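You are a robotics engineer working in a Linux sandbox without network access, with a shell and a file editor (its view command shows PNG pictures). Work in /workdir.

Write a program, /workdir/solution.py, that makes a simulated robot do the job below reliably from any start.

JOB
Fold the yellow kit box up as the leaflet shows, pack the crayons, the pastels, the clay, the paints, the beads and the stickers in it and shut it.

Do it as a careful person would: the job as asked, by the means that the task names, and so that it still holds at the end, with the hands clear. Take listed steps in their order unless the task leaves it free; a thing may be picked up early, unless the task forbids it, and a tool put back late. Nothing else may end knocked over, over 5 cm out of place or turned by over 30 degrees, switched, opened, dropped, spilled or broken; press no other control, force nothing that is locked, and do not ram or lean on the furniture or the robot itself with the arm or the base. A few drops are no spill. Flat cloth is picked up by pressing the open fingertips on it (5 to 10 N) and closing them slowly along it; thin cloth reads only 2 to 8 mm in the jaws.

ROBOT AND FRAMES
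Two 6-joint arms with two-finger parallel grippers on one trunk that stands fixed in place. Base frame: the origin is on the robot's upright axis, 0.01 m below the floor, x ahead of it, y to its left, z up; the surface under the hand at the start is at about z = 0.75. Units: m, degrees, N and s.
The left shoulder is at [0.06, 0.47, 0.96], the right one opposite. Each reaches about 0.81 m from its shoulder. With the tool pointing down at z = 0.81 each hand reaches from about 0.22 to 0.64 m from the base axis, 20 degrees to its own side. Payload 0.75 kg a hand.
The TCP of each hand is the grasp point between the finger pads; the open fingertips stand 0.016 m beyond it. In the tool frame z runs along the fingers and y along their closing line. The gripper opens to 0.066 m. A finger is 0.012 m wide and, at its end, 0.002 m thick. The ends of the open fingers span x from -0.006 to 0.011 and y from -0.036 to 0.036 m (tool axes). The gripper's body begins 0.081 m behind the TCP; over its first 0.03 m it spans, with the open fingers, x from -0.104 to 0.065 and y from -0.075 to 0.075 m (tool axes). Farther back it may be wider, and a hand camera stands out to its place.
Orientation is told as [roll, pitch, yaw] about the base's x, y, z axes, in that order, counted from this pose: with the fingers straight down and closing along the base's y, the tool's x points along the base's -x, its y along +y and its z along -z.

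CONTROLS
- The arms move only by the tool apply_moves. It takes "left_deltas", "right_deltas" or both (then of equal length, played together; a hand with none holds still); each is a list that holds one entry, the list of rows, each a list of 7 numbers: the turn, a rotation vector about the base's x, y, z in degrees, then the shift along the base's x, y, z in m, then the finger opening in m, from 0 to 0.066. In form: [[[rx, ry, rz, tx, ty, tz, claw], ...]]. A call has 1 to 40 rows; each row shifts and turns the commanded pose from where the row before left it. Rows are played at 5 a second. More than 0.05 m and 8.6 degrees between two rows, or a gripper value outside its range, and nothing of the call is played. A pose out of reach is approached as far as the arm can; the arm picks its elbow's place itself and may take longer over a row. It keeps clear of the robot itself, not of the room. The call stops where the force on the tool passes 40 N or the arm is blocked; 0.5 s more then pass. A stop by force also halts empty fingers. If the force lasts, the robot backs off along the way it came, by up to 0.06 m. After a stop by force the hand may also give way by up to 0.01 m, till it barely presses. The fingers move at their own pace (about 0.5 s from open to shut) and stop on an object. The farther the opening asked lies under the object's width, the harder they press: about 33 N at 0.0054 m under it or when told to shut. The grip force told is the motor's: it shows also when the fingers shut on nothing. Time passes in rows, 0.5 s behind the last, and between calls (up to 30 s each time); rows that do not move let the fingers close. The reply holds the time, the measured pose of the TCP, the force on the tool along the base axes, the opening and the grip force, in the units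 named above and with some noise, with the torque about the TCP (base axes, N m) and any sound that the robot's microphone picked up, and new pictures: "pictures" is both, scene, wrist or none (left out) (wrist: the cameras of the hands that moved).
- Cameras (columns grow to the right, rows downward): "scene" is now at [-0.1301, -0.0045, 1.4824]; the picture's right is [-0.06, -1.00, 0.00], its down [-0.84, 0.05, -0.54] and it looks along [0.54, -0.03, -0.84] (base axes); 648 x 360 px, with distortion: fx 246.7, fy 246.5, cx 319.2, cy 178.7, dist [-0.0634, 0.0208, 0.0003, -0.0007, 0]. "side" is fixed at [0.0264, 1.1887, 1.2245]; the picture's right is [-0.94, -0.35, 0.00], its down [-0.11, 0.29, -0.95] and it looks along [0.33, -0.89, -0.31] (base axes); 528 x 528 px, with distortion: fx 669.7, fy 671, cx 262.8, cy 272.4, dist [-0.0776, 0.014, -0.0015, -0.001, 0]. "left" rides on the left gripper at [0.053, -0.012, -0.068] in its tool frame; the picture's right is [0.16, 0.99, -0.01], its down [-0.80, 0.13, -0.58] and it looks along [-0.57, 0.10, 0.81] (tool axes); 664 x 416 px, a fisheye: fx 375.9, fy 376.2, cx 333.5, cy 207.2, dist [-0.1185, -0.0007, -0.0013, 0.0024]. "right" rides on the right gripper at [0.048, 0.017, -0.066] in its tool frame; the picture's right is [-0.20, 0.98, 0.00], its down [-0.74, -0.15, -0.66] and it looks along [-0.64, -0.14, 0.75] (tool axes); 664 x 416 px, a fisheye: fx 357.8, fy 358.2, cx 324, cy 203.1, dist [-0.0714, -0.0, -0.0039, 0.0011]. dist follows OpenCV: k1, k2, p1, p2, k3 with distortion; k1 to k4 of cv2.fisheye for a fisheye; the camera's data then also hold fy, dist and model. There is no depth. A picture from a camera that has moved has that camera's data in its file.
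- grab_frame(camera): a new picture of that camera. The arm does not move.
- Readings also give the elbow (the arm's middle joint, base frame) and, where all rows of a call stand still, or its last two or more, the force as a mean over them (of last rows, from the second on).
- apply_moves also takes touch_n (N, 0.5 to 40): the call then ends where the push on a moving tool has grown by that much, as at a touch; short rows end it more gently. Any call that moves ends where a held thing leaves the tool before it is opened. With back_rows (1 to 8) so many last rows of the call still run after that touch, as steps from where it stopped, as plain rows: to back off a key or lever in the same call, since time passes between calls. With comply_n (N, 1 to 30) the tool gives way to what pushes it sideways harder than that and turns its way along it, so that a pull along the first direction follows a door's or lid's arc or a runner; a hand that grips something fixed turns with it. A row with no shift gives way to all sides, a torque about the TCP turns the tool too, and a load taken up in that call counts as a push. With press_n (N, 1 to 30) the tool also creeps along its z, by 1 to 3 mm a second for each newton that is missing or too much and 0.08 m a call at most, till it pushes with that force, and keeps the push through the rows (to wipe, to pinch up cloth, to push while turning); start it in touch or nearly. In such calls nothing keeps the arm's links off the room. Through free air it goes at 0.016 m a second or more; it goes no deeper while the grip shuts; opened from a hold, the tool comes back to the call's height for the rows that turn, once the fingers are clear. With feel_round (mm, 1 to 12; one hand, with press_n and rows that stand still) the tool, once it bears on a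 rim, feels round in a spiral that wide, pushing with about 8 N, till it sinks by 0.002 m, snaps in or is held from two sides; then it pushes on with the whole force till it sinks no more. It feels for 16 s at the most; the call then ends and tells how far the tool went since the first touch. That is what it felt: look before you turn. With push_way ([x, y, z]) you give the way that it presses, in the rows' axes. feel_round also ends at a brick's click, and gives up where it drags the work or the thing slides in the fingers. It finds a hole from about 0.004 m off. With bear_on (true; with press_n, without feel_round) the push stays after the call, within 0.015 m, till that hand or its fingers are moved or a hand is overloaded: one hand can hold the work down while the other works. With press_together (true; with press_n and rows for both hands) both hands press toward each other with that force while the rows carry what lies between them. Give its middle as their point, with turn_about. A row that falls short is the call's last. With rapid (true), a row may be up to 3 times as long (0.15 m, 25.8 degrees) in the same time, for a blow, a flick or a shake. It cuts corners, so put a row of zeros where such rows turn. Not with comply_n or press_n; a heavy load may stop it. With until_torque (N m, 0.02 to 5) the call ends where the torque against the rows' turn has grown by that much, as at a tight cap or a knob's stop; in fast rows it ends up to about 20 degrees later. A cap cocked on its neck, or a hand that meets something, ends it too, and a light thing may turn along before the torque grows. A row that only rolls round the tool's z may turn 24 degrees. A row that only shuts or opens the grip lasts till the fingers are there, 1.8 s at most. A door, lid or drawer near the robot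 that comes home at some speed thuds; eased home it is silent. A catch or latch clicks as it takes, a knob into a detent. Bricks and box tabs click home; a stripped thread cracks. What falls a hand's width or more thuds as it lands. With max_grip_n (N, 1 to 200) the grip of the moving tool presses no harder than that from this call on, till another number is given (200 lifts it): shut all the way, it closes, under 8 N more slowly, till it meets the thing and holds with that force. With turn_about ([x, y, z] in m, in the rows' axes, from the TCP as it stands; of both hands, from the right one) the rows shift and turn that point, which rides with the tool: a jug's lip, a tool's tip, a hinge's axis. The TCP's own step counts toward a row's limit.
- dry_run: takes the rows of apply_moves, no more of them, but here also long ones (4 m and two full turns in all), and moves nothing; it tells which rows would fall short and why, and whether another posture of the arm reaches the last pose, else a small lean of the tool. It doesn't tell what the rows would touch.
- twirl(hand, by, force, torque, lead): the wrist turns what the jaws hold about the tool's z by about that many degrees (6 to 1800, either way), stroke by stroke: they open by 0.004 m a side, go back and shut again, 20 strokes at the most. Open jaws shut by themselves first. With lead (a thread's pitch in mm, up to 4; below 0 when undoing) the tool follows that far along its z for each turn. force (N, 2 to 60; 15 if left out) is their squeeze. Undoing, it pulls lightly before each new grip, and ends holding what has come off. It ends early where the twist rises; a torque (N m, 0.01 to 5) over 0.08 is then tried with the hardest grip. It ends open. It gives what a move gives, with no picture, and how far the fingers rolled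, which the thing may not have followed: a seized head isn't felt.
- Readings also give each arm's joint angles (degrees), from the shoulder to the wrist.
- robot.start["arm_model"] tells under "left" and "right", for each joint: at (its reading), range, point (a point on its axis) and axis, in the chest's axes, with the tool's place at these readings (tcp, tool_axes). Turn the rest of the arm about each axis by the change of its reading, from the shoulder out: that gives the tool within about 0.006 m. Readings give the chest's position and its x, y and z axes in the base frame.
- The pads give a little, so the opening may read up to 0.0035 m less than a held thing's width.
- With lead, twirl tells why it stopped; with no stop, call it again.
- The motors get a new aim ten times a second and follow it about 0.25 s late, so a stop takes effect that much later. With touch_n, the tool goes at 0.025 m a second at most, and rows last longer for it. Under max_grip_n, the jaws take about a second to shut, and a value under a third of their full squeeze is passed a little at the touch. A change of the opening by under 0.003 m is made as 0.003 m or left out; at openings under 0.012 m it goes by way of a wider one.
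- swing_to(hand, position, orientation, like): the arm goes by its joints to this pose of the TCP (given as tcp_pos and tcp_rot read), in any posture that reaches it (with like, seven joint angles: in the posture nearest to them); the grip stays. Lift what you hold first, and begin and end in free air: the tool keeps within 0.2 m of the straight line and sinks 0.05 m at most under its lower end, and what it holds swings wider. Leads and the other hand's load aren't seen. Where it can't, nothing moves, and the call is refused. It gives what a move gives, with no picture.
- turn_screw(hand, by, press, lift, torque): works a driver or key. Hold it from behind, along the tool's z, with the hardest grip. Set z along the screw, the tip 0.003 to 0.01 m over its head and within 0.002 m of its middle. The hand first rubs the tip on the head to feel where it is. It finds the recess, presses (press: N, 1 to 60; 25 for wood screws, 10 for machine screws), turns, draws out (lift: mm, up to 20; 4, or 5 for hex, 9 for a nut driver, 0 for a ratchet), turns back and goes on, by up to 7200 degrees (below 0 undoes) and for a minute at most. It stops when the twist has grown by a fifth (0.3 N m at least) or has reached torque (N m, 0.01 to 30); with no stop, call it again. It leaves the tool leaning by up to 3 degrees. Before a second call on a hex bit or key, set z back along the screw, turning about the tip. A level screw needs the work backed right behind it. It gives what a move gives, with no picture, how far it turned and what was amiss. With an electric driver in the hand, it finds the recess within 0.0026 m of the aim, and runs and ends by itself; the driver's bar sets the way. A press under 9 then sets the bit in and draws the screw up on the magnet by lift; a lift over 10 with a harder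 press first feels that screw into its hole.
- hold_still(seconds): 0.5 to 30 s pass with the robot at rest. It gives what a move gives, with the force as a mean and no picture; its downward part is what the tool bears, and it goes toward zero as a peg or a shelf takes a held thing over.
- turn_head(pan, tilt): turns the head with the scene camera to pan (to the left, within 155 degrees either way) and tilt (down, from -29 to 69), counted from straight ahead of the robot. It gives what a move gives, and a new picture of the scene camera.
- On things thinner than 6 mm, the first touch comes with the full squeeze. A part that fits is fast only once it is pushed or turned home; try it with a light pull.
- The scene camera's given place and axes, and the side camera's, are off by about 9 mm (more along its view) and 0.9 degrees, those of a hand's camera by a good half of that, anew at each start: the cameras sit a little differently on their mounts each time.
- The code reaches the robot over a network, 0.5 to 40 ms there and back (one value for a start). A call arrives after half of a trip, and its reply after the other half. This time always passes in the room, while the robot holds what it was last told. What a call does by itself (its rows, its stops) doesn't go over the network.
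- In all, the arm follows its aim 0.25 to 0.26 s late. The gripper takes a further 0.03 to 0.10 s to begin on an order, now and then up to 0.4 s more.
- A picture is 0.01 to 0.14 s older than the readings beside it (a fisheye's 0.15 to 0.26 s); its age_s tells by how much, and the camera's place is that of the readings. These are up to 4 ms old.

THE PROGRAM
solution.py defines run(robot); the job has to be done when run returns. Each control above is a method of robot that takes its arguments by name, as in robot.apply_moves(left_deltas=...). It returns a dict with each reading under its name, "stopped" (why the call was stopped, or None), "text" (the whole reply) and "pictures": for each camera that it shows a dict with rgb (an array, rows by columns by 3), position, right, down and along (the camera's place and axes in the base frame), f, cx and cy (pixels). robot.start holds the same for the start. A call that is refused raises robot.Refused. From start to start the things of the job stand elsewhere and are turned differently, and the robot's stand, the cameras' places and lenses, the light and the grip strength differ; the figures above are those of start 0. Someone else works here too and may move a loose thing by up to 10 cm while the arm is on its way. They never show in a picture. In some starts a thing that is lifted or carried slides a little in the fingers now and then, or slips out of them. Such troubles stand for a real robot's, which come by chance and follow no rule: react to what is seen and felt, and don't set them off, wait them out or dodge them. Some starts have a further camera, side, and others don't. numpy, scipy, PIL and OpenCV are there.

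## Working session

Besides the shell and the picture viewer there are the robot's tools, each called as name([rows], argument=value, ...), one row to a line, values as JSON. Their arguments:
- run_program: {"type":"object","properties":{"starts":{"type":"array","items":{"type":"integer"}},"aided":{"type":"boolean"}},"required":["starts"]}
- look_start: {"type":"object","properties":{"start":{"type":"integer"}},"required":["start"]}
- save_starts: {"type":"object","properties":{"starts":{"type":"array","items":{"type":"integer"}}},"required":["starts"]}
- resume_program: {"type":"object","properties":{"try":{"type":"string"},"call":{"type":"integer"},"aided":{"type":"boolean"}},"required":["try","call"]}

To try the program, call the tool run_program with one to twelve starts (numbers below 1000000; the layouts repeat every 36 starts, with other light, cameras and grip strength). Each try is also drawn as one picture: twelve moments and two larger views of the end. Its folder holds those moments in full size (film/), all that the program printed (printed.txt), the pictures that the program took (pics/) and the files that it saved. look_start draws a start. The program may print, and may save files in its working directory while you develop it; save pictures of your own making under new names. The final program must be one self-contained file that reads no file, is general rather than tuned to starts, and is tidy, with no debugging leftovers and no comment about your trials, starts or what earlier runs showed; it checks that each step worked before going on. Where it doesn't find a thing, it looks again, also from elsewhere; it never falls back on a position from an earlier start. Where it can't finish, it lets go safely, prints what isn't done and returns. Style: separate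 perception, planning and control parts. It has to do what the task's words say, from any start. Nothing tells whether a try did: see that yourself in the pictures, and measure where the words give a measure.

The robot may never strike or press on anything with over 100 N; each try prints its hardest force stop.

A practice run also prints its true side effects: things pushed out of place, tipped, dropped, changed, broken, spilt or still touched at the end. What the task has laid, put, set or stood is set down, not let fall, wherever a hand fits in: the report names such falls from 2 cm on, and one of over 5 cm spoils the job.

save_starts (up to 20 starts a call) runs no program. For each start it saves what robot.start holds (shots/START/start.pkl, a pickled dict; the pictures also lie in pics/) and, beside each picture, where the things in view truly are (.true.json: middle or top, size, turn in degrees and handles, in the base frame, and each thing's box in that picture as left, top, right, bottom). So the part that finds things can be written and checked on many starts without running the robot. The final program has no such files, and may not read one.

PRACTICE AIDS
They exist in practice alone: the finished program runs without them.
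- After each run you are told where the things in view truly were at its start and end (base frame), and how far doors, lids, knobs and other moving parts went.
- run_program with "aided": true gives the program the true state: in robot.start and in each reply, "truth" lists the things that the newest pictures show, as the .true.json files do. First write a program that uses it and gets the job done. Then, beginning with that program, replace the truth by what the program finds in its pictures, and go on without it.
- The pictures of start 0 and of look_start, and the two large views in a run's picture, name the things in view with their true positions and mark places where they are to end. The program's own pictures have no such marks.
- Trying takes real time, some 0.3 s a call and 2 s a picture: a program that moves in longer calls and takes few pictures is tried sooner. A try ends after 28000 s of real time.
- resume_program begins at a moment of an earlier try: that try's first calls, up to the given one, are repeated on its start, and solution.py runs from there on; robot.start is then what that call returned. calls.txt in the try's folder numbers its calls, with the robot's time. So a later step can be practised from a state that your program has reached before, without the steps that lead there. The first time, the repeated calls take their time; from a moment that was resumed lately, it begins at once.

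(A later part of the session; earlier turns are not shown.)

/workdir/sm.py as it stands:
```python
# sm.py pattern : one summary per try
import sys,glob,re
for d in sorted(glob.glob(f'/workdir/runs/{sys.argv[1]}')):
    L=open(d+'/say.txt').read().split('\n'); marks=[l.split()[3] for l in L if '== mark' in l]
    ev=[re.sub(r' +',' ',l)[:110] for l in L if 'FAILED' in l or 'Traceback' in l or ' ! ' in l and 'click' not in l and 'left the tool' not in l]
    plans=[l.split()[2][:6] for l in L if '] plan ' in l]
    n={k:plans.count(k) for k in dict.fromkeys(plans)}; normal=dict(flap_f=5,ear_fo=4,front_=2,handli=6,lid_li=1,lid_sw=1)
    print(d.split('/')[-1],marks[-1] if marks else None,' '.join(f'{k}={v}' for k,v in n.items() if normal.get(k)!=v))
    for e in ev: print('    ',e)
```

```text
truly, at the start (base frame, m): yellow kit box middle [0.435, 0.031, 0.738], turned -161.0 degrees; crayons middle [0.486, -0.4, 0.747], turned 165.0 degrees; yellow kit box inside top [0.436, 0.029, 0.74], turned -161.0 degrees; pastels middle [0.714, 0.314, 0.747], turned 152.0 degrees; clay middle [0.489, 0.359, 0.748], turned -101.0 degrees; paints middle [0.321, 0.414, 0.746], turned -144.0 degrees; beads middle [0.636, -0.395, 0.747], turned -24.0 degrees; stickers middle [0.411, -0.359, 0.745], turned 71.0 degrees; yellow kit box right back ear middle [0.358, -0.119, 0.738], turned to 0.0 degrees (shut 90.0, open 0.0); yellow kit box right side middle [0.32, -0.009, 0.738], turned to 0.0 degrees (shut 90.0, open 0.0); yellow kit box right lid wing middle [0.405, -0.225, 0.738], turned to 0.0 degrees (shut 90.0, open 0.0); yellow kit box back wall middle [0.473, -0.08, 0.738], turned to -0.0 degrees (shut 90.0, open 0.0); yellow kit box right front ear middle [0.282, 0.102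, 0.738], turned to -0.0 degrees (shut 90.0, open 0.0); yellow kit box front wall middle [0.397, 0.141, 0.738], turned to -0.0 degrees (shut 90.0, open 0.0); yellow kit box wall top middle [0.388, 0.168, 0.738], turned to -0.0 degrees (shut 90.0, open 0.0); yellow kit box inner wall middle [0.379, 0.194, 0.738], turned to 0.0 degrees (shut 90.0, open 0.0)
truly, at the end (base frame, m): yellow kit box middle [0.372, 0.009, 0.738], turned -167.0 degrees; crayons middle [0.409, 0.039, 0.75], turned 104.0 degrees; yellow kit box inside top [0.372, 0.007, 0.74], turned -167.0 degrees; pastels middle [0.335, -0.041, 0.75], turned 103.0 degrees; clay middle [0.36, 0.041, 0.751], turned -75.0 degrees; paints middle [0.313, 0.035, 0.749], turned 102.0 degrees; beads middle [0.431, -0.036, 0.75], turned -78.0 degrees; stickers middle [0.39, -0.048, 0.748], turned 97.0 degrees; yellow kit box lid middle [0.373, 0.002, 0.785], turned to 94.5 degrees (shut 90.0, open 0.0); yellow kit box wall top middle [0.351, 0.095, 0.789], turned to 83.6 degrees (shut 90.0, open 0.0); yellow kit box inner wall middle [0.352, 0.091, 0.765], turned to 95.6 degrees (shut 90.0, open 0.0); yellow kit box lid flap middle [0.353, 0.087, 0.761], turned to 85.2 degrees (shut 90.0, open 0.0); yellow kit box right back ear middle [0.325, -0.093, 0.763], turned to 89.5 degrees (shut 90.0, open 0.0); yellow kit box front wall middle [0.351, 0.098, 0.764], turned to 89.5 degrees (shut 90.0, open 0.0); yellow kit box left lid wing middle [0.459, 0.025, 0.766], turned to 100.4 degrees (shut 90.0, open 0.0); yellow kit box left side middle [0.466, 0.031, 0.764], turned to 89.7 degrees (shut 90.0, open 0.0)
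truly, parts that move: yellow kit box right back ear turns from 90 (shut) to 0 (open) degrees: 0 at the start, -37.4 to 157.9 on the way, 89.5 at the end; yellow kit box right side turns from 90 (shut) to 0 (open) degrees: 0 at the start, 0 to 149 on the way, 89 at the end; yellow kit box right lid wing turns from 90 (shut) to 0 (open) degrees: 0 at the start, 0 to 172 on the way, 101.8 at the end; yellow kit box back wall turns from 90 (shut) to 0 (open) degrees: -0 at the start, -1.1 to 90.5 on the way, 87.7 at the end; yellow kit box right front ear turns from 90 (shut) to 0 (open) degrees: -0 at the start, -37.4 to 139.8 on the way, 89.6 at the end; yellow kit box front wall turns from 90 (shut) to 0 (open) degrees: -0 at the start, -0 to 90.5 on the way, 89.5 at the end; yellow kit box wall top turns from 90 (shut) to 0 (open) degrees: -0 at the start, -0 to 97.6 on the way, 83.6 at the end; yellow kit box inner wall turns from 90 (shut) to 0 (open) degrees: 0 at the start, 0 to 109.7 on the way, 95.6 at the end

start 150: the program ran to its end; ended at 1469 s after 659 calls; force stops 0; side effects: none; picture: runs/078_start150/film.png
truly, at the start (base frame, m): yellow kit box middle [0.433, 0.084, 0.734], turned -176.0 degrees; crayons middle [0.449, -0.46, 0.742], turned -70.0 degrees; yellow kit box inside top [0.433, 0.082, 0.735], turned -176.0 degrees; pastels middle [0.462, -0.325, 0.742], turned 140.0 degrees; clay middle [0.295, 0.402, 0.743], turned -90.0 degrees; paints middle [0.407, 0.31, 0.742], turned 13.0 degrees; beads middle [0.553, 0.304, 0.743], turned 27.0 degrees; stickers middle [0.284, -0.303, 0.74], turned 9.0 degrees; yellow kit box front wall middle [0.425, 0.2, 0.734], turned to -0.0 degrees (shut 90.0, open 0.0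); yellow kit box right front ear middle [0.304, 0.193, 0.734], turned to -0.0 degrees (shut 90.0, open 0.0); yellow kit box wall top middle [0.423, 0.229, 0.734], turned to -0.0 degrees (shut 90.0, open 0.0); yellow kit box inner wall middle [0.421, 0.257, 0.734], turned to 0.0 degrees (shut 90.0, open 0.0); yellow kit box right lid wing middle [0.338, -0.155, 0.734], turned to 0.0 degrees (shut 90.0, open 0.0); yellow kit box right back ear middle [0.32, -0.041, 0.734], turned to 0.0 degrees (shut 90.0, open 0.0); yellow kit box right side middle [0.312, 0.075, 0.734], turned to 0.0 degrees (shut 90.0, open 0.0); yellow kit box lid middle [0.449, -0.144, 0.734], turned to 0.0 degrees (shut 90.0, open 0.0)
truly, at the end (base frame, m): yellow kit box middle [0.353, 0.024, 0.734], turned -162.0 degrees; crayons middle [0.387, 0.061, 0.745], turned -73.0 degrees; yellow kit box inside top [0.354, 0.023, 0.735], turned -162.0 degrees; pastels middle [0.315, -0.033, 0.745], turned -75.0 degrees; clay middle [0.329, 0.051, 0.746], turned -78.0 degrees; paints middle [0.286, 0.044, 0.745], turned -72.0 degrees; beads middle [0.422, -0.006, 0.746], turned -72.0 degrees; stickers middle [0.371, -0.026, 0.743], turned 108.0 degrees; yellow kit box lid middle [0.356, 0.018, 0.782], turned to 93.6 degrees (shut 90.0, open 0.0); yellow kit box wall top middle [0.326, 0.108, 0.784], turned to 80.9 degrees (shut 90.0, open 0.0); yellow kit box right back ear middle [0.316, -0.081, 0.759], turned to 89.5 degrees (shut 90.0, open 0.0); yellow kit box lid flap middle [0.328, 0.1, 0.76], turned to 86.2 degrees (shut 90.0, open 0.0); yellow kit box left lid wing middle [0.439, 0.048, 0.763], turned to 101.1 degrees (shut 90.0, open 0.0); yellow kit box right lid wing middle [0.271, -0.007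, 0.763], turned to 101.2 degrees (shut 90.0, open 0.0); yellow kit box inner wall middle [0.327, 0.105, 0.76], turned to 98.2 degrees (shut 90.0, open 0.0); yellow kit box front wall middle [0.325, 0.111, 0.759], turned to 89.5 degrees (shut 90.0, open 0.0)
truly, parts that move: yellow kit box front wall turns from 90 (shut) to 0 (open) degrees: -0 at the start, -0 to 91.8 on the way, 89.5 at the end; yellow kit box right front ear turns from 90 (shut) to 0 (open) degrees: -0 at the start, -8.4 to 141.2 on the way, 89.6 at the end; yellow kit box wall top turns from 90 (shut) to 0 (open) degrees: -0 at the start, -0 to 92.3 on the way, 80.9 at the end; yellow kit box inner wall turns from 90 (shut) to 0 (open) degrees: 0 at the start, 0 to 109.3 on the way, 98.2 at the end; yellow kit box right lid wing turns from 90 (shut) to 0 (open) degrees: 0 at the start, 0 to 172 on the way, 101.2 at the end; yellow kit box right back ear turns from 90 (shut) to 0 (open) degrees: 0 at the start, -8.3 to 156.4 on the way, 89.5 at the end; yellow kit box right side turns from 90 (shut) to 0 (open) degrees: 0 at the start, 0 to 138.6 on the way, 88.9 at the end; yellow kit box lid turns from 90 (shut) to 0 (open) degrees: 0 at the start, -1.3 to 93.6 on the way, 93.6 at the end

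start 152: the program ran to its end; ended at 1458 s after 633 calls; force stops 0; side effects: none; picture: runs/078_start152/film.png
truly, at the start (base frame, m): yellow kit box middle [0.404, 0.017, 0.734], turned -170.0 degrees; crayons middle [0.673, 0.369, 0.741], turned 168.0 degrees; yellow kit box inside top [0.404, 0.016, 0.736], turned -170.0 degrees; pastels middle [0.481, -0.463, 0.742], turned -100.0 degrees; clay middle [0.328, -0.341, 0.743], turned -137.0 degrees; paints middle [0.299, -0.52, 0.742], turned 82.0 degrees; beads middle [0.363, 0.33, 0.743], turned 48.0 degrees; stickers middle [0.501, 0.414, 0.74], turned 77.0 degrees; yellow kit box wall top middle [0.378, 0.16, 0.734], turned to -0.0 degrees (shut 90.0, open 0.0); yellow kit box right front ear middle [0.263, 0.111, 0.734], turned to -0.0 degrees (shut 90.0, open 0.0); yellow kit box inner wall middle [0.373, 0.188, 0.734], turned to 0.0 degrees (shut 90.0, open 0.0); yellow kit box front wall middle [0.383, 0.132, 0.734], turned to -0.0 degrees (shut 90.0, open 0.0); yellow kit box right back ear middle [0.306, -0.119, 0.734], turned to 0.0 degrees (shut 90.0, open 0.0); yellow kit box right lid wing middle [0.336, -0.231, 0.734], turned to 0.0 degrees (shut 90.0, open 0.0); yellow kit box back wall middle [0.425, -0.097, 0.734], turned to -0.0 degrees (shut 90.0, open 0.0); yellow kit box lid middle [0.446, -0.207, 0.734], turned to 0.0 degrees (shut 90.0, open 0.0)
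truly, at the end (base frame, m): yellow kit box middle [0.368, 0.075, 0.734], turned -179.0 degrees; crayons middle [0.415, 0.104, 0.744], turned 92.0 degrees; yellow kit box inside top [0.368, 0.074, 0.736], turned -179.0 degrees; pastels middle [0.317, 0.024, 0.745], turned -88.0 degrees; clay middle [0.363, 0.098, 0.746], turned 94.0 degrees; paints middle [0.313, 0.106, 0.745], turned 92.0 degrees; beads middle [0.421, 0.026, 0.746], turned 92.0 degrees; stickers middle [0.372, 0.024, 0.743], turned 91.0 degrees; yellow kit box lid middle [0.368, 0.068, 0.782], turned to 93.9 degrees (shut 90.0, open 0.0); yellow kit box right lid wing middle [0.279, 0.07, 0.763], turned to 99.8 degrees (shut 90.0, open 0.0); yellow kit box wall top middle [0.366, 0.164, 0.785], turned to 85.7 degrees (shut 90.0, open 0.0); yellow kit box right side middle [0.271, 0.074, 0.759], turned to 89.5 degrees (shut 90.0, open 0.0); yellow kit box right front ear middle [0.299, 0.163, 0.759], turned to 89.6 degrees (shut 90.0, open 0.0); yellow kit box lid flap middle [0.367, 0.156, 0.759], turned to 85.9 degrees (shut 90.0, open 0.0); yellow kit box right back ear middle [0.301, -0.014, 0.759], turned to 89.6 degrees (shut 90.0, open 0.0); yellow kit box inner wall middle [0.367, 0.16, 0.76], turned to 93.5 degrees (shut 90.0, open 0.0)
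truly, parts that move: yellow kit box wall top turns from 90 (shut) to 0 (open) degrees: -0 at the start, -0 to 98.3 on the way, 85.7 at the end; yellow kit box right front ear turns from 90 (shut) to 0 (open) degrees: -0 at the start, -17.9 to 141.9 on the way, 89.6 at the end; yellow kit box inner wall turns from 90 (shut) to 0 (open) degrees: 0 at the start, 0 to 108.8 on the way, 93.5 at the end; yellow kit box front wall turns from 90 (shut) to 0 (open) degrees: -0 at the start, -0 to 90.4 on the way, 89.4 at the end; yellow kit box right back ear turns from 90 (shut) to 0 (open) degrees: 0 at the start, -39.5 to 155.1 on the way, 89.6 at the end; yellow kit box right lid wing turns from 90 (shut) to 0 (open) degrees: 0 at the start, 0 to 170.1 on the way, 99.8 at the end; yellow kit box back wall turns from 90 (shut) to 0 (open) degrees: -0 at the start, -0.4 to 90.5 on the way, 87.6 at the end; yellow kit box lid turns from 90 (shut) to 0 (open) degrees: 0 at the start, 0 to 93.9 on the way, 93.9 at the end

start 153: the program ran to its end; ended at 1470 s after 655 calls; force stops 0; side effects: none; picture: runs/078_start153/film.png
truly, at the start (base frame, m): yellow kit box middle [0.421, 0.06, 0.745], turned -173.0 degrees; crayons middle [0.346, -0.393, 0.752], turned -129.0 degrees; yellow kit box inside top [0.421, 0.058, 0.746], turned -173.0 degrees; pastels middle [0.629, -0.229, 0.753], turned -126.0 degrees; clay middle [0.633, -0.349, 0.754], turned -35.0 degrees; paints middle [0.657, 0.436, 0.753], turned -178.0 degrees; beads middle [0.622, 0.316, 0.754], turned -177.0 degrees; stickers middle [0.562, 0.41, 0.751], turned 159.0 degrees; yellow kit box front wall middle [0.407, 0.176, 0.745], turned to -0.0 degrees (shut 90.0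, open 0.0); yellow kit box wall top middle [0.403, 0.204, 0.745], turned to -0.0 degrees (shut 90.0, open 0.0); yellow kit box inner wall middle [0.4, 0.232, 0.745], turned to 0.0 degrees (shut 90.0, open 0.0); yellow kit box right front ear middle [0.286, 0.161, 0.745], turned to -0.0 degrees (shut 90.0, open 0.0); yellow kit box left front ear middle [0.527, 0.191, 0.745], turned to -0.0 degrees (shut 90.0, open 0.0); yellow kit box right side middle [0.3, 0.045, 0.745], turned to 0.0 degrees (shut 90.0, open 0.0); yellow kit box left side middle [0.542, 0.075, 0.745], turned to 0.0 degrees (shut 90.0, open 0.0); yellow kit box back wall middle [0.436, -0.056, 0.745], turned to -0.0 degrees (shut 90.0, open 0.0)
truly, at the end (base frame, m): yellow kit box middle [0.358, 0.018, 0.745], turned -165.0 degrees; crayons middle [0.398, 0.056, 0.755], turned 105.0 degrees; yellow kit box inside top [0.358, 0.016, 0.746], turned -165.0 degrees; pastels middle [0.32, -0.033, 0.756], turned 103.0 degrees; clay middle [0.344, 0.043, 0.757], turned 105.0 degrees; paints middle [0.292, 0.046, 0.756], turned 105.0 degrees; beads middle [0.421, -0.017, 0.757], turned 104.0 degrees; stickers middle [0.376, -0.03, 0.754], turned 101.0 degrees; yellow kit box lid middle [0.36, 0.011, 0.795], turned to 92.6 degrees (shut 90.0, open 0.0); yellow kit box wall top middle [0.335, 0.103, 0.795], turned to 84.6 degrees (shut 90.0, open 0.0); yellow kit box right back ear middle [0.314, -0.085, 0.77], turned to 89.4 degrees (shut 90.0, open 0.0); yellow kit box lid flap middle [0.337, 0.095, 0.774], turned to 87.0 degrees (shut 90.0, open 0.0); yellow kit box right lid wing middle [0.273, -0.009, 0.775], turned to 99.7 degrees (shut 90.0, open 0.0); yellow kit box left lid wing middle [0.445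, 0.037, 0.775], turned to 100.0 degrees (shut 90.0, open 0.0); yellow kit box inner wall middle [0.336, 0.1, 0.771], turned to 94.5 degrees (shut 90.0, open 0.0); yellow kit box right side middle [0.265, -0.007, 0.77], turned to 89.4 degrees (shut 90.0, open 0.0)
truly, parts that move: yellow kit box front wall turns from 90 (shut) to 0 (open) degrees: -0 at the start, -0 to 91.9 on the way, 89.4 at the end; yellow kit box wall top turns from 90 (shut) to 0 (open) degrees: -0 at the start, -0 to 103.7 on the way, 84.6 at the end; yellow kit box inner wall turns from 90 (shut) to 0 (open) degrees: 0 at the start, -0.9 to 108.8 on the way, 94.5 at the end; yellow kit box right front ear turns from 90 (shut) to 0 (open) degrees: -0 at the start, -13.2 to 140.1 on the way, 89.6 at the end; yellow kit box left front ear turns from 90 (shut) to 0 (open) degrees: -0 at the start, -30.9 to 140.4 on the way, 89.6 at the end; yellow kit box right side turns from 90 (shut) to 0 (open) degrees: 0 at the start, 0 to 147.4 on the way, 89.4 at the end; yellow kit box left side turns from 90 (shut) to 0 (open) degrees: 0 at the start, 0 to 147.5 on the way, 89.5 at the end; yellow kit box back wall turns from 90 (shut) to 0 (open) degrees: -0 at the start, -0.6 to 90.5 on the way, 87.5 at the end

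start 155: the program ran to its end; ended at 1818 s after 824 calls; force stops 0; side effects: none; picture: runs/078_start155/film.png
truly, at the start (base frame, m): yellow kit box middle [0.462, 0.087, 0.74], turned 138.0 degrees; crayons middle [0.295, 0.301, 0.748], turned 38.0 degrees; yellow kit box inside top [0.461, 0.085, 0.742], turned 138.0 degrees; pastels middle [0.447, -0.481, 0.748], turned -43.0 degrees; clay middle [0.304, 0.409, 0.749], turned 113.0 degrees; paints middle [0.386, 0.33, 0.747], turned 92.0 degrees; beads middle [0.459, -0.277, 0.749], turned 24.0 degrees; stickers middle [0.319, -0.374, 0.746], turned -167.0 degrees; yellow kit box left lid wing middle [0.39, -0.16, 0.74], turned to 0.0 degrees (shut 90.0, open 0.0); yellow kit box lid middle [0.309, -0.083, 0.74], turned to 0.0 degrees (shut 90.0, open 0.0); yellow kit box left back ear middle [0.474, -0.081, 0.74], turned to 0.0 degrees (shut 90.0, open 0.0); yellow kit box lid flap middle [0.238, -0.162, 0.74], turned to 0.0 degrees (shut 90.0, open 0.0); yellow kit box back wall middle [0.384, 0.0, 0.74], turned to -0.0 degrees (shut 90.0, open 0.0); yellow kit box right side middle [0.372, 0.168, 0.74], turned to 0.0 degrees (shut 90.0, open 0.0); yellow kit box right back ear middle [0.294, 0.082, 0.74], turned to 0.0 degrees (shut 90.0, open 0.0); yellow kit box right lid wing middle [0.224, -0.011, 0.74], turned to 0.0 degrees (shut 90.0, open 0.0)
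truly, at the end (base frame, m): yellow kit box middle [0.395, 0.009, 0.74], turned -177.0 degrees; crayons middle [0.439, 0.037, 0.751], turned 93.0 degrees; yellow kit box inside top [0.395, 0.007, 0.742], turned -177.0 degrees; pastels middle [0.344, -0.037, 0.751], turned 91.0 degrees; clay middle [0.386, 0.041, 0.752], turned 93.0 degrees; paints middle [0.336, 0.043, 0.75], turned 94.0 degrees; beads middle [0.453, -0.048, 0.752], turned 92.0 degrees; stickers middle [0.401, -0.046, 0.749], turned -87.0 degrees; yellow kit box lid middle [0.395, 0.002, 0.787], turned to 94.5 degrees (shut 90.0, open 0.0); yellow kit box wall top middle [0.39, 0.097, 0.791], turned to 81.5 degrees (shut 90.0, open 0.0); yellow kit box left lid wing middle [0.483, 0.009, 0.768], turned to 100.7 degrees (shut 90.0, open 0.0); yellow kit box left side middle [0.491, 0.014, 0.765], turned to 89.6 degrees (shut 90.0, open 0.0); yellow kit box inner wall middle [0.39, 0.093, 0.767], turned to 97.6 degrees (shut 90.0, open 0.0); yellow kit box lid flap middle [0.39, 0.089, 0.763], turned to 85.3 degrees (shut 90.0, open 0.0); yellow kit box right back ear middle [0.331, -0.083, 0.765], turned to 89.6 degrees (shut 90.0, open 0.0); yellow kit box front wall middle [0.39, 0.1, 0.765], turned to 89.5 degrees (shut 90.0, open 0.0)
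truly, parts that move: yellow kit box left lid wing turns from 90 (shut) to 0 (open) degrees: 0 at the start, 0 to 172 on the way, 100.7 at the end; yellow kit box lid turns from 90 (shut) to 0 (open) degrees: 0 at the start, -1.9 to 94.5 on the way, 94.5 at the end; yellow kit box left back ear turns from 90 (shut) to 0 (open) degrees: 0 at the start, -27.9 to 153 on the way, 89.6 at the end; yellow kit box lid flap turns from 90 (shut) to 0 (open) degrees: 0 at the start, 0 to 110.8 on the way, 85.3 at the end; yellow kit box back wall turns from 90 (shut) to 0 (open) degrees: -0 at the start, -0.4 to 90.5 on the way, 87.7 at the end; yellow kit box right side turns from 90 (shut) to 0 (open) degrees: 0 at the start, 0 to 155.2 on the way, 89 at the end; yellow kit box right back ear turns from 90 (shut) to 0 (open) degrees: 0 at the start, -60.3 to 156.8 on the way, 89.6 at the end; yellow kit box right lid wing turns from 90 (shut) to 0 (open) degrees: 0 at the start, 0 to 168.1 on the way, 97.6 at the end

start 156: the program ran to its end; ended at 1630 s after 700 calls; force stops 0; side effects: none; picture: runs/078_start156/film.png
truly, at the start (base frame, m): yellow kit box middle [0.443, 0.044, 0.739], turned 171.0 degrees; crayons middle [0.303, 0.372, 0.747], turned 78.0 degrees; yellow kit box inside top [0.443, 0.042, 0.741], turned 171.0 degrees; pastels middle [0.462, 0.303, 0.747], turned -24.0 degrees; clay middle [0.266, -0.545, 0.748], turned 92.0 degrees; paints middle [0.363, -0.366, 0.747], turned -114.0 degrees; beads middle [0.53, -0.42, 0.749], turned -46.0 degrees; stickers middle [0.644, 0.317, 0.745], turned -132.0 degrees; yellow kit box lid middle [0.405, -0.181, 0.739], turned to 0.0 degrees (shut 90.0, open 0.0); yellow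 kit box right front ear middle [0.342, 0.18, 0.739], turned to -0.0 degrees (shut 90.0, open 0.0); yellow kit box wall top middle [0.467, 0.187, 0.739], turned to -0.0 degrees (shut 90.0, open 0.0); yellow kit box right lid wing middle [0.295, -0.166, 0.739], turned to 0.0 degrees (shut 90.0, open 0.0); yellow kit box front wall middle [0.462, 0.159, 0.739], turned to -0.0 degrees (shut 90.0, open 0.0); yellow kit box inner wall middle [0.471, 0.215, 0.739], turned to 0.0 degrees (shut 90.0, open 0.0); yellow kit box lid flap middle [0.388, -0.287, 0.739], turned to 0.0 degrees (shut 90.0, open 0.0); yellow kit box back wall middle [0.424, -0.071, 0.739], turned to -0.0 degrees (shut 90.0, open 0.0)
truly, at the end (base frame, m): yellow kit box middle [0.335, 0.0, 0.739], turned -172.0 degrees; crayons middle [0.376, 0.033, 0.75], turned -83.0 degrees; yellow kit box inside top [0.335, -0.002, 0.741], turned -172.0 degrees; pastels middle [0.286, -0.045, 0.75], turned -82.0 degrees; clay middle [0.322, 0.025, 0.751], turned 99.0 degrees; paints middle [0.278, 0.028, 0.75], turned -81.0 degrees; beads middle [0.397, -0.052, 0.752], turned 95.0 degrees; stickers middle [0.343, -0.05, 0.748], turned 97.0 degrees; yellow kit box lid middle [0.336, -0.007, 0.787], turned to 93.7 degrees (shut 90.0, open 0.0); yellow kit box wall top middle [0.323, 0.087, 0.79], turned to 79.9 degrees (shut 90.0, open 0.0); yellow kit box right lid wing middle [0.246, -0.016, 0.768], turned to 96.7 degrees (shut 90.0, open 0.0); yellow kit box right back ear middle [0.278, -0.097, 0.765], turned to 89.8 degrees (shut 90.0, open 0.0); yellow kit box right side middle [0.239, -0.013, 0.765], turned to 89.5 degrees (shut 90.0, open 0.0); yellow kit box right front ear middle [0.256, 0.078, 0.765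], turned to 89.6 degrees (shut 90.0, open 0.0); yellow kit box lid flap middle [0.324, 0.079, 0.765], turned to 86.1 degrees (shut 90.0, open 0.0); yellow kit box inner wall middle [0.323, 0.084, 0.766], turned to 99.1 degrees (shut 90.0, open 0.0)
truly, parts that move: yellow kit box lid turns from 90 (shut) to 0 (open) degrees: 0 at the start, -1.9 to 93.7 on the way, 93.7 at the end; yellow kit box right front ear turns from 90 (shut) to 0 (open) degrees: -0 at the start, -18.5 to 138.4 on the way, 89.6 at the end; yellow kit box wall top turns from 90 (shut) to 0 (open) degrees: -0 at the start, -0 to 96.6 on the way, 79.9 at the end; yellow kit box right lid wing turns from 90 (shut) to 0 (open) degrees: 0 at the start, 0 to 166.8 on the way, 96.7 at the end; yellow kit box front wall turns from 90 (shut) to 0 (open) degrees: -0 at the start, -0 to 91.6 on the way, 89.5 at the end; yellow kit box inner wall turns from 90 (shut) to 0 (open) degrees: 0 at the start, 0 to 109 on the way, 99.1 at the end; yellow kit box lid flap turns from 90 (shut) to 0 (open) degrees: 0 at the start, 0 to 103 on the way, 86.1 at the end; yellow kit box back wall turns from 90 (shut) to 0 (open) degrees: -0 at the start, -0.4 to 90.5 on the way, 87.6 at the end

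start 159: the program ran to its end; ended at 1519 s after 679 calls; force stops 0; side effects: none; picture: runs/078_start159/film.png
truly, at the start (base frame, m): yellow kit box middle [0.416, 0.029, 0.733], turned -159.0 degrees; crayons middle [0.513, 0.359, 0.741], turned 172.0 degrees; yellow kit box inside top [0.417, 0.027, 0.735], turned -159.0 degrees; pastels middle [0.36, 0.401, 0.741], turned -5.0 degrees; clay middle [0.285, -0.318, 0.742], turned 159.0 degrees; paints middle [0.537, -0.487, 0.741], turned -16.0 degrees; beads middle [0.44, -0.361, 0.742], turned -149.0 degrees; stickers middle [0.327, 0.271, 0.739], turned 11.0 degrees; yellow kit box front wall middle [0.375, 0.138, 0.733], turned to -0.0 degrees (shut 90.0, open 0.0); yellow kit box wall top middle [0.365, 0.165, 0.733], turned to -0.0 degrees (shut 90.0, open 0.0); yellow kit box inner wall middle [0.355, 0.191, 0.733], turned to 0.0 degrees (shut 90.0, open 0.0); yellow kit box left front ear middle [0.489, 0.182, 0.733], turned to -0.0 degrees (shut 90.0, open 0.0); yellow kit box right front ear middle [0.261, 0.096, 0.733], turned to -0.0 degrees (shut 90.0, open 0.0); yellow kit box left side middle [0.53, 0.072, 0.733], turned to 0.0 degrees (shut 90.0, open 0.0); yellow kit box right side middle [0.302, -0.014, 0.733], turned to 0.0 degrees (shut 90.0, open 0.0); yellow kit box back wall middle [0.457, -0.08, 0.733], turned to -0.0 degrees (shut 90.0, open 0.0)
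truly, at the end (base frame, m): yellow kit box middle [0.366, 0.053, 0.733], turned 175.0 degrees; crayons middle [0.415, 0.077, 0.744], turned 84.0 degrees; yellow kit box inside top [0.365, 0.051, 0.735], turned 175.0 degrees; pastels middle [0.312, 0.018, 0.744], turned 85.0 degrees; clay middle [0.368, 0.079, 0.745], turned 84.0 degrees; paints middle [0.315, 0.093, 0.744], turned 85.0 degrees; beads middle [0.41, -0.009, 0.745], turned -95.0 degrees; stickers middle [0.363, 0.003, 0.742], turned 84.0 degrees; yellow kit box right back ear middle [0.289, -0.029, 0.758], turned to 89.5 degrees (shut 90.0, open 0.0); yellow kit box right lid wing middle [0.277, 0.057, 0.762], turned to 101.2 degrees (shut 90.0, open 0.0); yellow kit box right side middle [0.269, 0.062, 0.758], turned to 89.5 degrees (shut 90.0, open 0.0); yellow kit box back wall middle [0.357, -0.039, 0.758], turned to 87.6 degrees (shut 90.0, open 0.0); yellow kit box lid middle [0.365, 0.046, 0.781], turned to 93.7 degrees (shut 90.0, open 0.0); yellow kit box right front ear middle [0.307, 0.147, 0.758], turned to 89.6 degrees (shut 90.0, open 0.0); yellow kit box wall top middle [0.374, 0.141, 0.784], turned to 82.1 degrees (shut 90.0, open 0.0); yellow kit box left back ear middle [0.426, -0.041, 0.758], turned to 89.6 degrees (shut 90.0, open 0.0)
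truly, parts that move: yellow kit box front wall turns from 90 (shut) to 0 (open) degrees: -0 at the start, -0 to 90.5 on the way, 89.5 at the end; yellow kit box wall top turns from 90 (shut) to 0 (open) degrees: -0 at the start, -0 to 97.3 on the way, 82.1 at the end; yellow kit box inner wall turns from 90 (shut) to 0 (open) degrees: 0 at the start, 0 to 109.5 on the way, 97 at the end; yellow kit box left front ear turns from 90 (shut) to 0 (open) degrees: -0 at the start, -27.9 to 142.9 on the way, 89.6 at the end; yellow kit box right front ear turns from 90 (shut) to 0 (open) degrees: -0 at the start, -34.5 to 137.5 on the way, 89.6 at the end; yellow kit box left side turns from 90 (shut) to 0 (open) degrees: 0 at the start, 0 to 146.8 on the way, 88.9 at the end; yellow kit box right side turns from 90 (shut) to 0 (open) degrees: 0 at the start, 0 to 148.3 on the way, 89.5 at the end; yellow kit box back wall turns from 90 (shut) to 0 (open) degrees: -0 at the start, -0.7 to 90.5 on the way, 87.6 at the end

start 161: the program ran to its end; ended at 1635 s after 732 calls; force stops 5, the hardest at 43 N; side effects: none; picture: runs/078_start161/film.png
truly, at the start (base frame, m): yellow kit box middle [0.42, -0.011, 0.749], turned 173.0 degrees; crayons middle [0.641, 0.343, 0.756], turned -76.0 degrees; yellow kit box inside top [0.42, -0.013, 0.751], turned 173.0 degrees; pastels middle [0.335, 0.259, 0.757], turned -56.0 degrees; clay middle [0.24, -0.514, 0.758], turned -161.0 degrees; paints middle [0.421, -0.51, 0.756], turned -147.0 degrees; beads middle [0.506, 0.327, 0.758], turned 151.0 degrees; stickers middle [0.532, -0.412, 0.756], turned 124.0 degrees; yellow kit box lid middle [0.39, -0.237, 0.749], turned to 0.0 degrees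 (shut 90.0, open 0.0); yellow kit box right front ear middle [0.315, 0.121, 0.749], turned to -0.0 degrees (shut 90.0, open 0.0); yellow kit box back wall middle [0.405, -0.127, 0.749], turned to -0.0 degrees (shut 90.0, open 0.0); yellow kit box right lid wing middle [0.279, -0.226, 0.749], turned to 0.0 degrees (shut 90.0, open 0.0); yellow kit box front wall middle [0.435, 0.105, 0.749], turned to -0.0 degrees (shut 90.0, open 0.0); yellow kit box right side middle [0.299, 0.005, 0.749], turned to 0.0 degrees (shut 90.0, open 0.0); yellow kit box right back ear middle [0.284, -0.111, 0.749], turned to 0.0 degrees (shut 90.0, open 0.0); yellow kit box wall top middle [0.439, 0.133, 0.749], turned to -0.0 degrees (shut 90.0, open 0.0)
truly, at the end (base frame, m): yellow kit box middle [0.359, -0.026, 0.749], turned -157.0 degrees; crayons middle [0.389, 0.02, 0.759], turned -68.0 degrees; yellow kit box inside top [0.36, -0.028, 0.751], turned -157.0 degrees; pastels middle [0.328, -0.083, 0.76], turned -69.0 degrees; clay middle [0.341, -0.001, 0.761], turned 112.0 degrees; paints middle [0.293, -0.014, 0.759], turned 112.0 degrees; beads middle [0.428, -0.047, 0.761], turned 112.0 degrees; stickers middle [0.383, -0.075, 0.759], turned -68.0 degrees; yellow kit box lid middle [0.362, -0.033, 0.796], turned to 94.5 degrees (shut 90.0, open 0.0); yellow kit box wall top middle [0.324, 0.055, 0.8], turned to 83.9 degrees (shut 90.0, open 0.0); yellow kit box left lid wing middle [0.442, 0.005, 0.776], turned to 101.2 degrees (shut 90.0, open 0.0); yellow kit box right back ear middle [0.331, -0.135, 0.774], turned to 89.6 degrees (shut 90.0, open 0.0); yellow kit box inner wall middle [0.325, 0.052, 0.775], turned to 95.2 degrees (shut 90.0, open 0.0); yellow kit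 box left side middle [0.448, 0.012, 0.774], turned to 89.6 degrees (shut 90.0, open 0.0); yellow kit box lid flap middle [0.327, 0.047, 0.772], turned to 85.2 degrees (shut 90.0, open 0.0); yellow kit box front wall middle [0.323, 0.058, 0.774], turned to 89.5 degrees (shut 90.0, open 0.0)
truly, parts that move: yellow kit box lid turns from 90 (shut) to 0 (open) degrees: 0 at the start, -1.8 to 94.5 on the way, 94.5 at the end; yellow kit box right front ear turns from 90 (shut) to 0 (open) degrees: -0 at the start, -18.2 to 137 on the way, 89.6 at the end; yellow kit box back wall turns from 90 (shut) to 0 (open) degrees: -0 at the start, -0.7 to 90.5 on the way, 87.7 at the end; yellow kit box right lid wing turns from 90 (shut) to 0 (open) degrees: 0 at the start, 0 to 166.3 on the way, 98 at the end; yellow kit box front wall turns from 90 (shut) to 0 (open) degrees: -0 at the start, -0 to 90.5 on the way, 89.5 at the end; yellow kit box right side turns from 90 (shut) to 0 (open) degrees: 0 at the start, 0 to 142.7 on the way, 89 at the end; yellow kit box right back ear turns from 90 (shut) to 0 (open) degrees: 0 at the start, -18.1 to 163 on the way, 89.6 at the end; yellow kit box wall top turns from 90 (shut) to 0 (open) degrees: -0 at the start, -0 to 96.5 on the way, 83.9 at the end

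start 162: the program ran to its end; ended at 1599 s after 701 calls; force stops 0; side effects: none; picture: runs/078_start162/film.png
truly, at the start (base frame, m): yellow kit box middle [0.419, 0.081, 0.736], turned 166.0 degrees; crayons middle [0.577, 0.37, 0.743], turned -37.0 degrees; yellow kit box inside top [0.419, 0.079, 0.738], turned 166.0 degrees; pastels middle [0.627, 0.184, 0.745], turned 106.0 degrees; clay middle [0.39, -0.374, 0.745], turned 140.0 degrees; paints middle [0.497, 0.437, 0.743], turned 160.0 degrees; beads middle [0.315, -0.337, 0.745], turned 70.0 degrees; stickers middle [0.655, -0.412, 0.743], turned 151.0 degrees; yellow kit box front wall middle [0.447, 0.194, 0.736], turned to -0.0 degrees (shut 90.0, open 0.0); yellow kit box right front ear middle [0.329, 0.224, 0.736], turned to -0.0 degrees (shut 90.0, open 0.0); yellow kit box wall top middle [0.453, 0.222, 0.736], turned to -0.0 degrees (shut 90.0, open 0.0); yellow kit box right side middle [0.301, 0.11, 0.736], turned to 0.0 degrees (shut 90.0, open 0.0); yellow kit box inner wall middle [0.46, 0.249, 0.736], turned to -0.0 degrees (shut 90.0, open 0.0); yellow kit box left front ear middle [0.565, 0.166, 0.736], turned to -0.0 degrees (shut 90.0, open 0.0); yellow kit box lid middle [0.365, -0.141, 0.736], turned to 0.0 degrees (shut 90.0, open 0.0); yellow kit box left side middle [0.537, 0.052, 0.736], turned to 0.0 degrees (shut 90.0, open 0.0)
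truly, at the end (base frame, m): yellow kit box middle [0.381, 0.014, 0.736], turned -167.0 degrees; crayons middle [0.421, 0.052, 0.746], turned -78.0 degrees; yellow kit box inside top [0.382, 0.013, 0.738], turned -167.0 degrees; pastels middle [0.347, -0.035, 0.748], turned 104.0 degrees; clay middle [0.372, 0.043, 0.748], turned 108.0 degrees; paints middle [0.321, 0.037, 0.746], turned 103.0 degrees; beads middle [0.445, -0.025, 0.748], turned 101.0 degrees; stickers middle [0.403, -0.035, 0.746], turned 99.0 degrees; yellow kit box wall top middle [0.361, 0.101, 0.787], turned to 82.2 degrees (shut 90.0, open 0.0); yellow kit box right front ear middle [0.296, 0.086, 0.761], turned to 89.6 degrees (shut 90.0, open 0.0); yellow kit box right back ear middle [0.334, -0.087, 0.761], turned to 89.7 degrees (shut 90.0, open 0.0); yellow kit box lid middle [0.383, 0.008, 0.783], turned to 94.3 degrees (shut 90.0, open 0.0); yellow kit box inner wall middle [0.362, 0.097, 0.763], turned to 96.9 degrees (shut 90.0, open 0.0); yellow kit box front wall middle [0.361, 0.104, 0.761], turned to 89.5 degrees (shut 90.0, open 0.0); yellow kit box back wall middle [0.402, -0.076, 0.761], turned to 87.7 degrees (shut 90.0, open 0.0); yellow kit box lid flap middle [0.363, 0.093, 0.759], turned to 85.4 degrees (shut 90.0, open 0.0)
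truly, parts that move: yellow kit box front wall turns from 90 (shut) to 0 (open) degrees: -0 at the start, -0 to 91.5 on the way, 89.5 at the end; yellow kit box right front ear turns from 90 (shut) to 0 (open) degrees: -0 at the start, -33.6 to 138.8 on the way, 89.6 at the end; yellow kit box wall top turns from 90 (shut) to 0 (open) degrees: -0 at the start, -0 to 97.3 on the way, 82.2 at the end; yellow kit box right side turns from 90 (shut) to 0 (open) degrees: 0 at the start, 0 to 148.1 on the way, 88.9 at the end; yellow kit box inner wall turns from 90 (shut) to 0 (open) degrees: -0 at the start, -0 to 109.1 on the way, 96.9 at the end; yellow kit box left front ear turns from 90 (shut) to 0 (open) degrees: -0 at the start, -28 to 137.7 on the way, 89.6 at the end; yellow kit box lid turns from 90 (shut) to 0 (open) degrees: 0 at the start, -1.8 to 94.3 on the way, 94.3 at the end; yellow kit box left side turns from 90 (shut) to 0 (open) degrees: 0 at the start, 0 to 146.9 on the way, 89.6 at the end
```

```bash
cd /workdir; python3 sm.py '078*'
```

```text
078_start144 l draggi=8 handli=7
     [559] FAILED the fingers have missed the pack
078_start146 s flap_f=2 ear_fo=1
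     [124] Traceback run:2621 experiment:2679 fold_box:2515 work_off:2424 perform:2413 Failure('there is no room fo
078_start147 l draggi=4 handli=8 raking=1
     [420] FAILED stopped in row 8 (right hand): the held thing left the tool; the commanded pose 
     [506] FAILED the fingers have missed the pack
078_start149 l front_=3 draggi=4 handli=7 raking=1
     [167] ! stopped in row 5 (right hand): FORCE at 40 N (the readings are from af
     [167] FAILED stopped in row 5 (right hand): the force on the tool passed its limit at 40 N (t
     [614] FAILED the fingers have missed the pack
078_start150 l draggi=5
078_start152 l draggi=3 handli=7
     [499] FAILED the fingers have missed the pack
078_start153 l draggi=4
078_start155 l flap_f=8 draggi=7
078_start156 l draggi=4 lid_pr=1
078_start159 l draggi=6
078_start161 l flap_f=6 front_=5 draggi=4
     [188] ! stopped in row 16 (right hand): FORCE at 40 N (the readings are from a
     [188] FAILED stopped in row 16 (right hand): the force on the tool passed its limit at 40 N (
     [208] ! stopped in row 2 (right hand): FORCE at 43 N (the readings are from af
     [208] FAILED stopped in row 2 (right hand): the force on the tool passed its limit at 43 N (t
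     [235] ! stopped in row 2 (right hand): FORCE at 40 N (the readings are from af
     [235] FAILED stopped in row 2 (right hand): the force on the tool passed its limit at 40 N (t
     [256] ! stopped in row 2 (right hand): FORCE at 40 N (the readings are from af
     [256] FAILED stopped in row 2 (right hand): the force on the tool passed its limit at 40 N (t
     [429] ! stopped in row 11 (right hand): FORCE at 40 N (the readings are from a
     [429] FAILED stopped in row 11 (right hand): the force on the tool passed its limit at 40 N (
078_start162 l draggi=7 lid_pr=1
```

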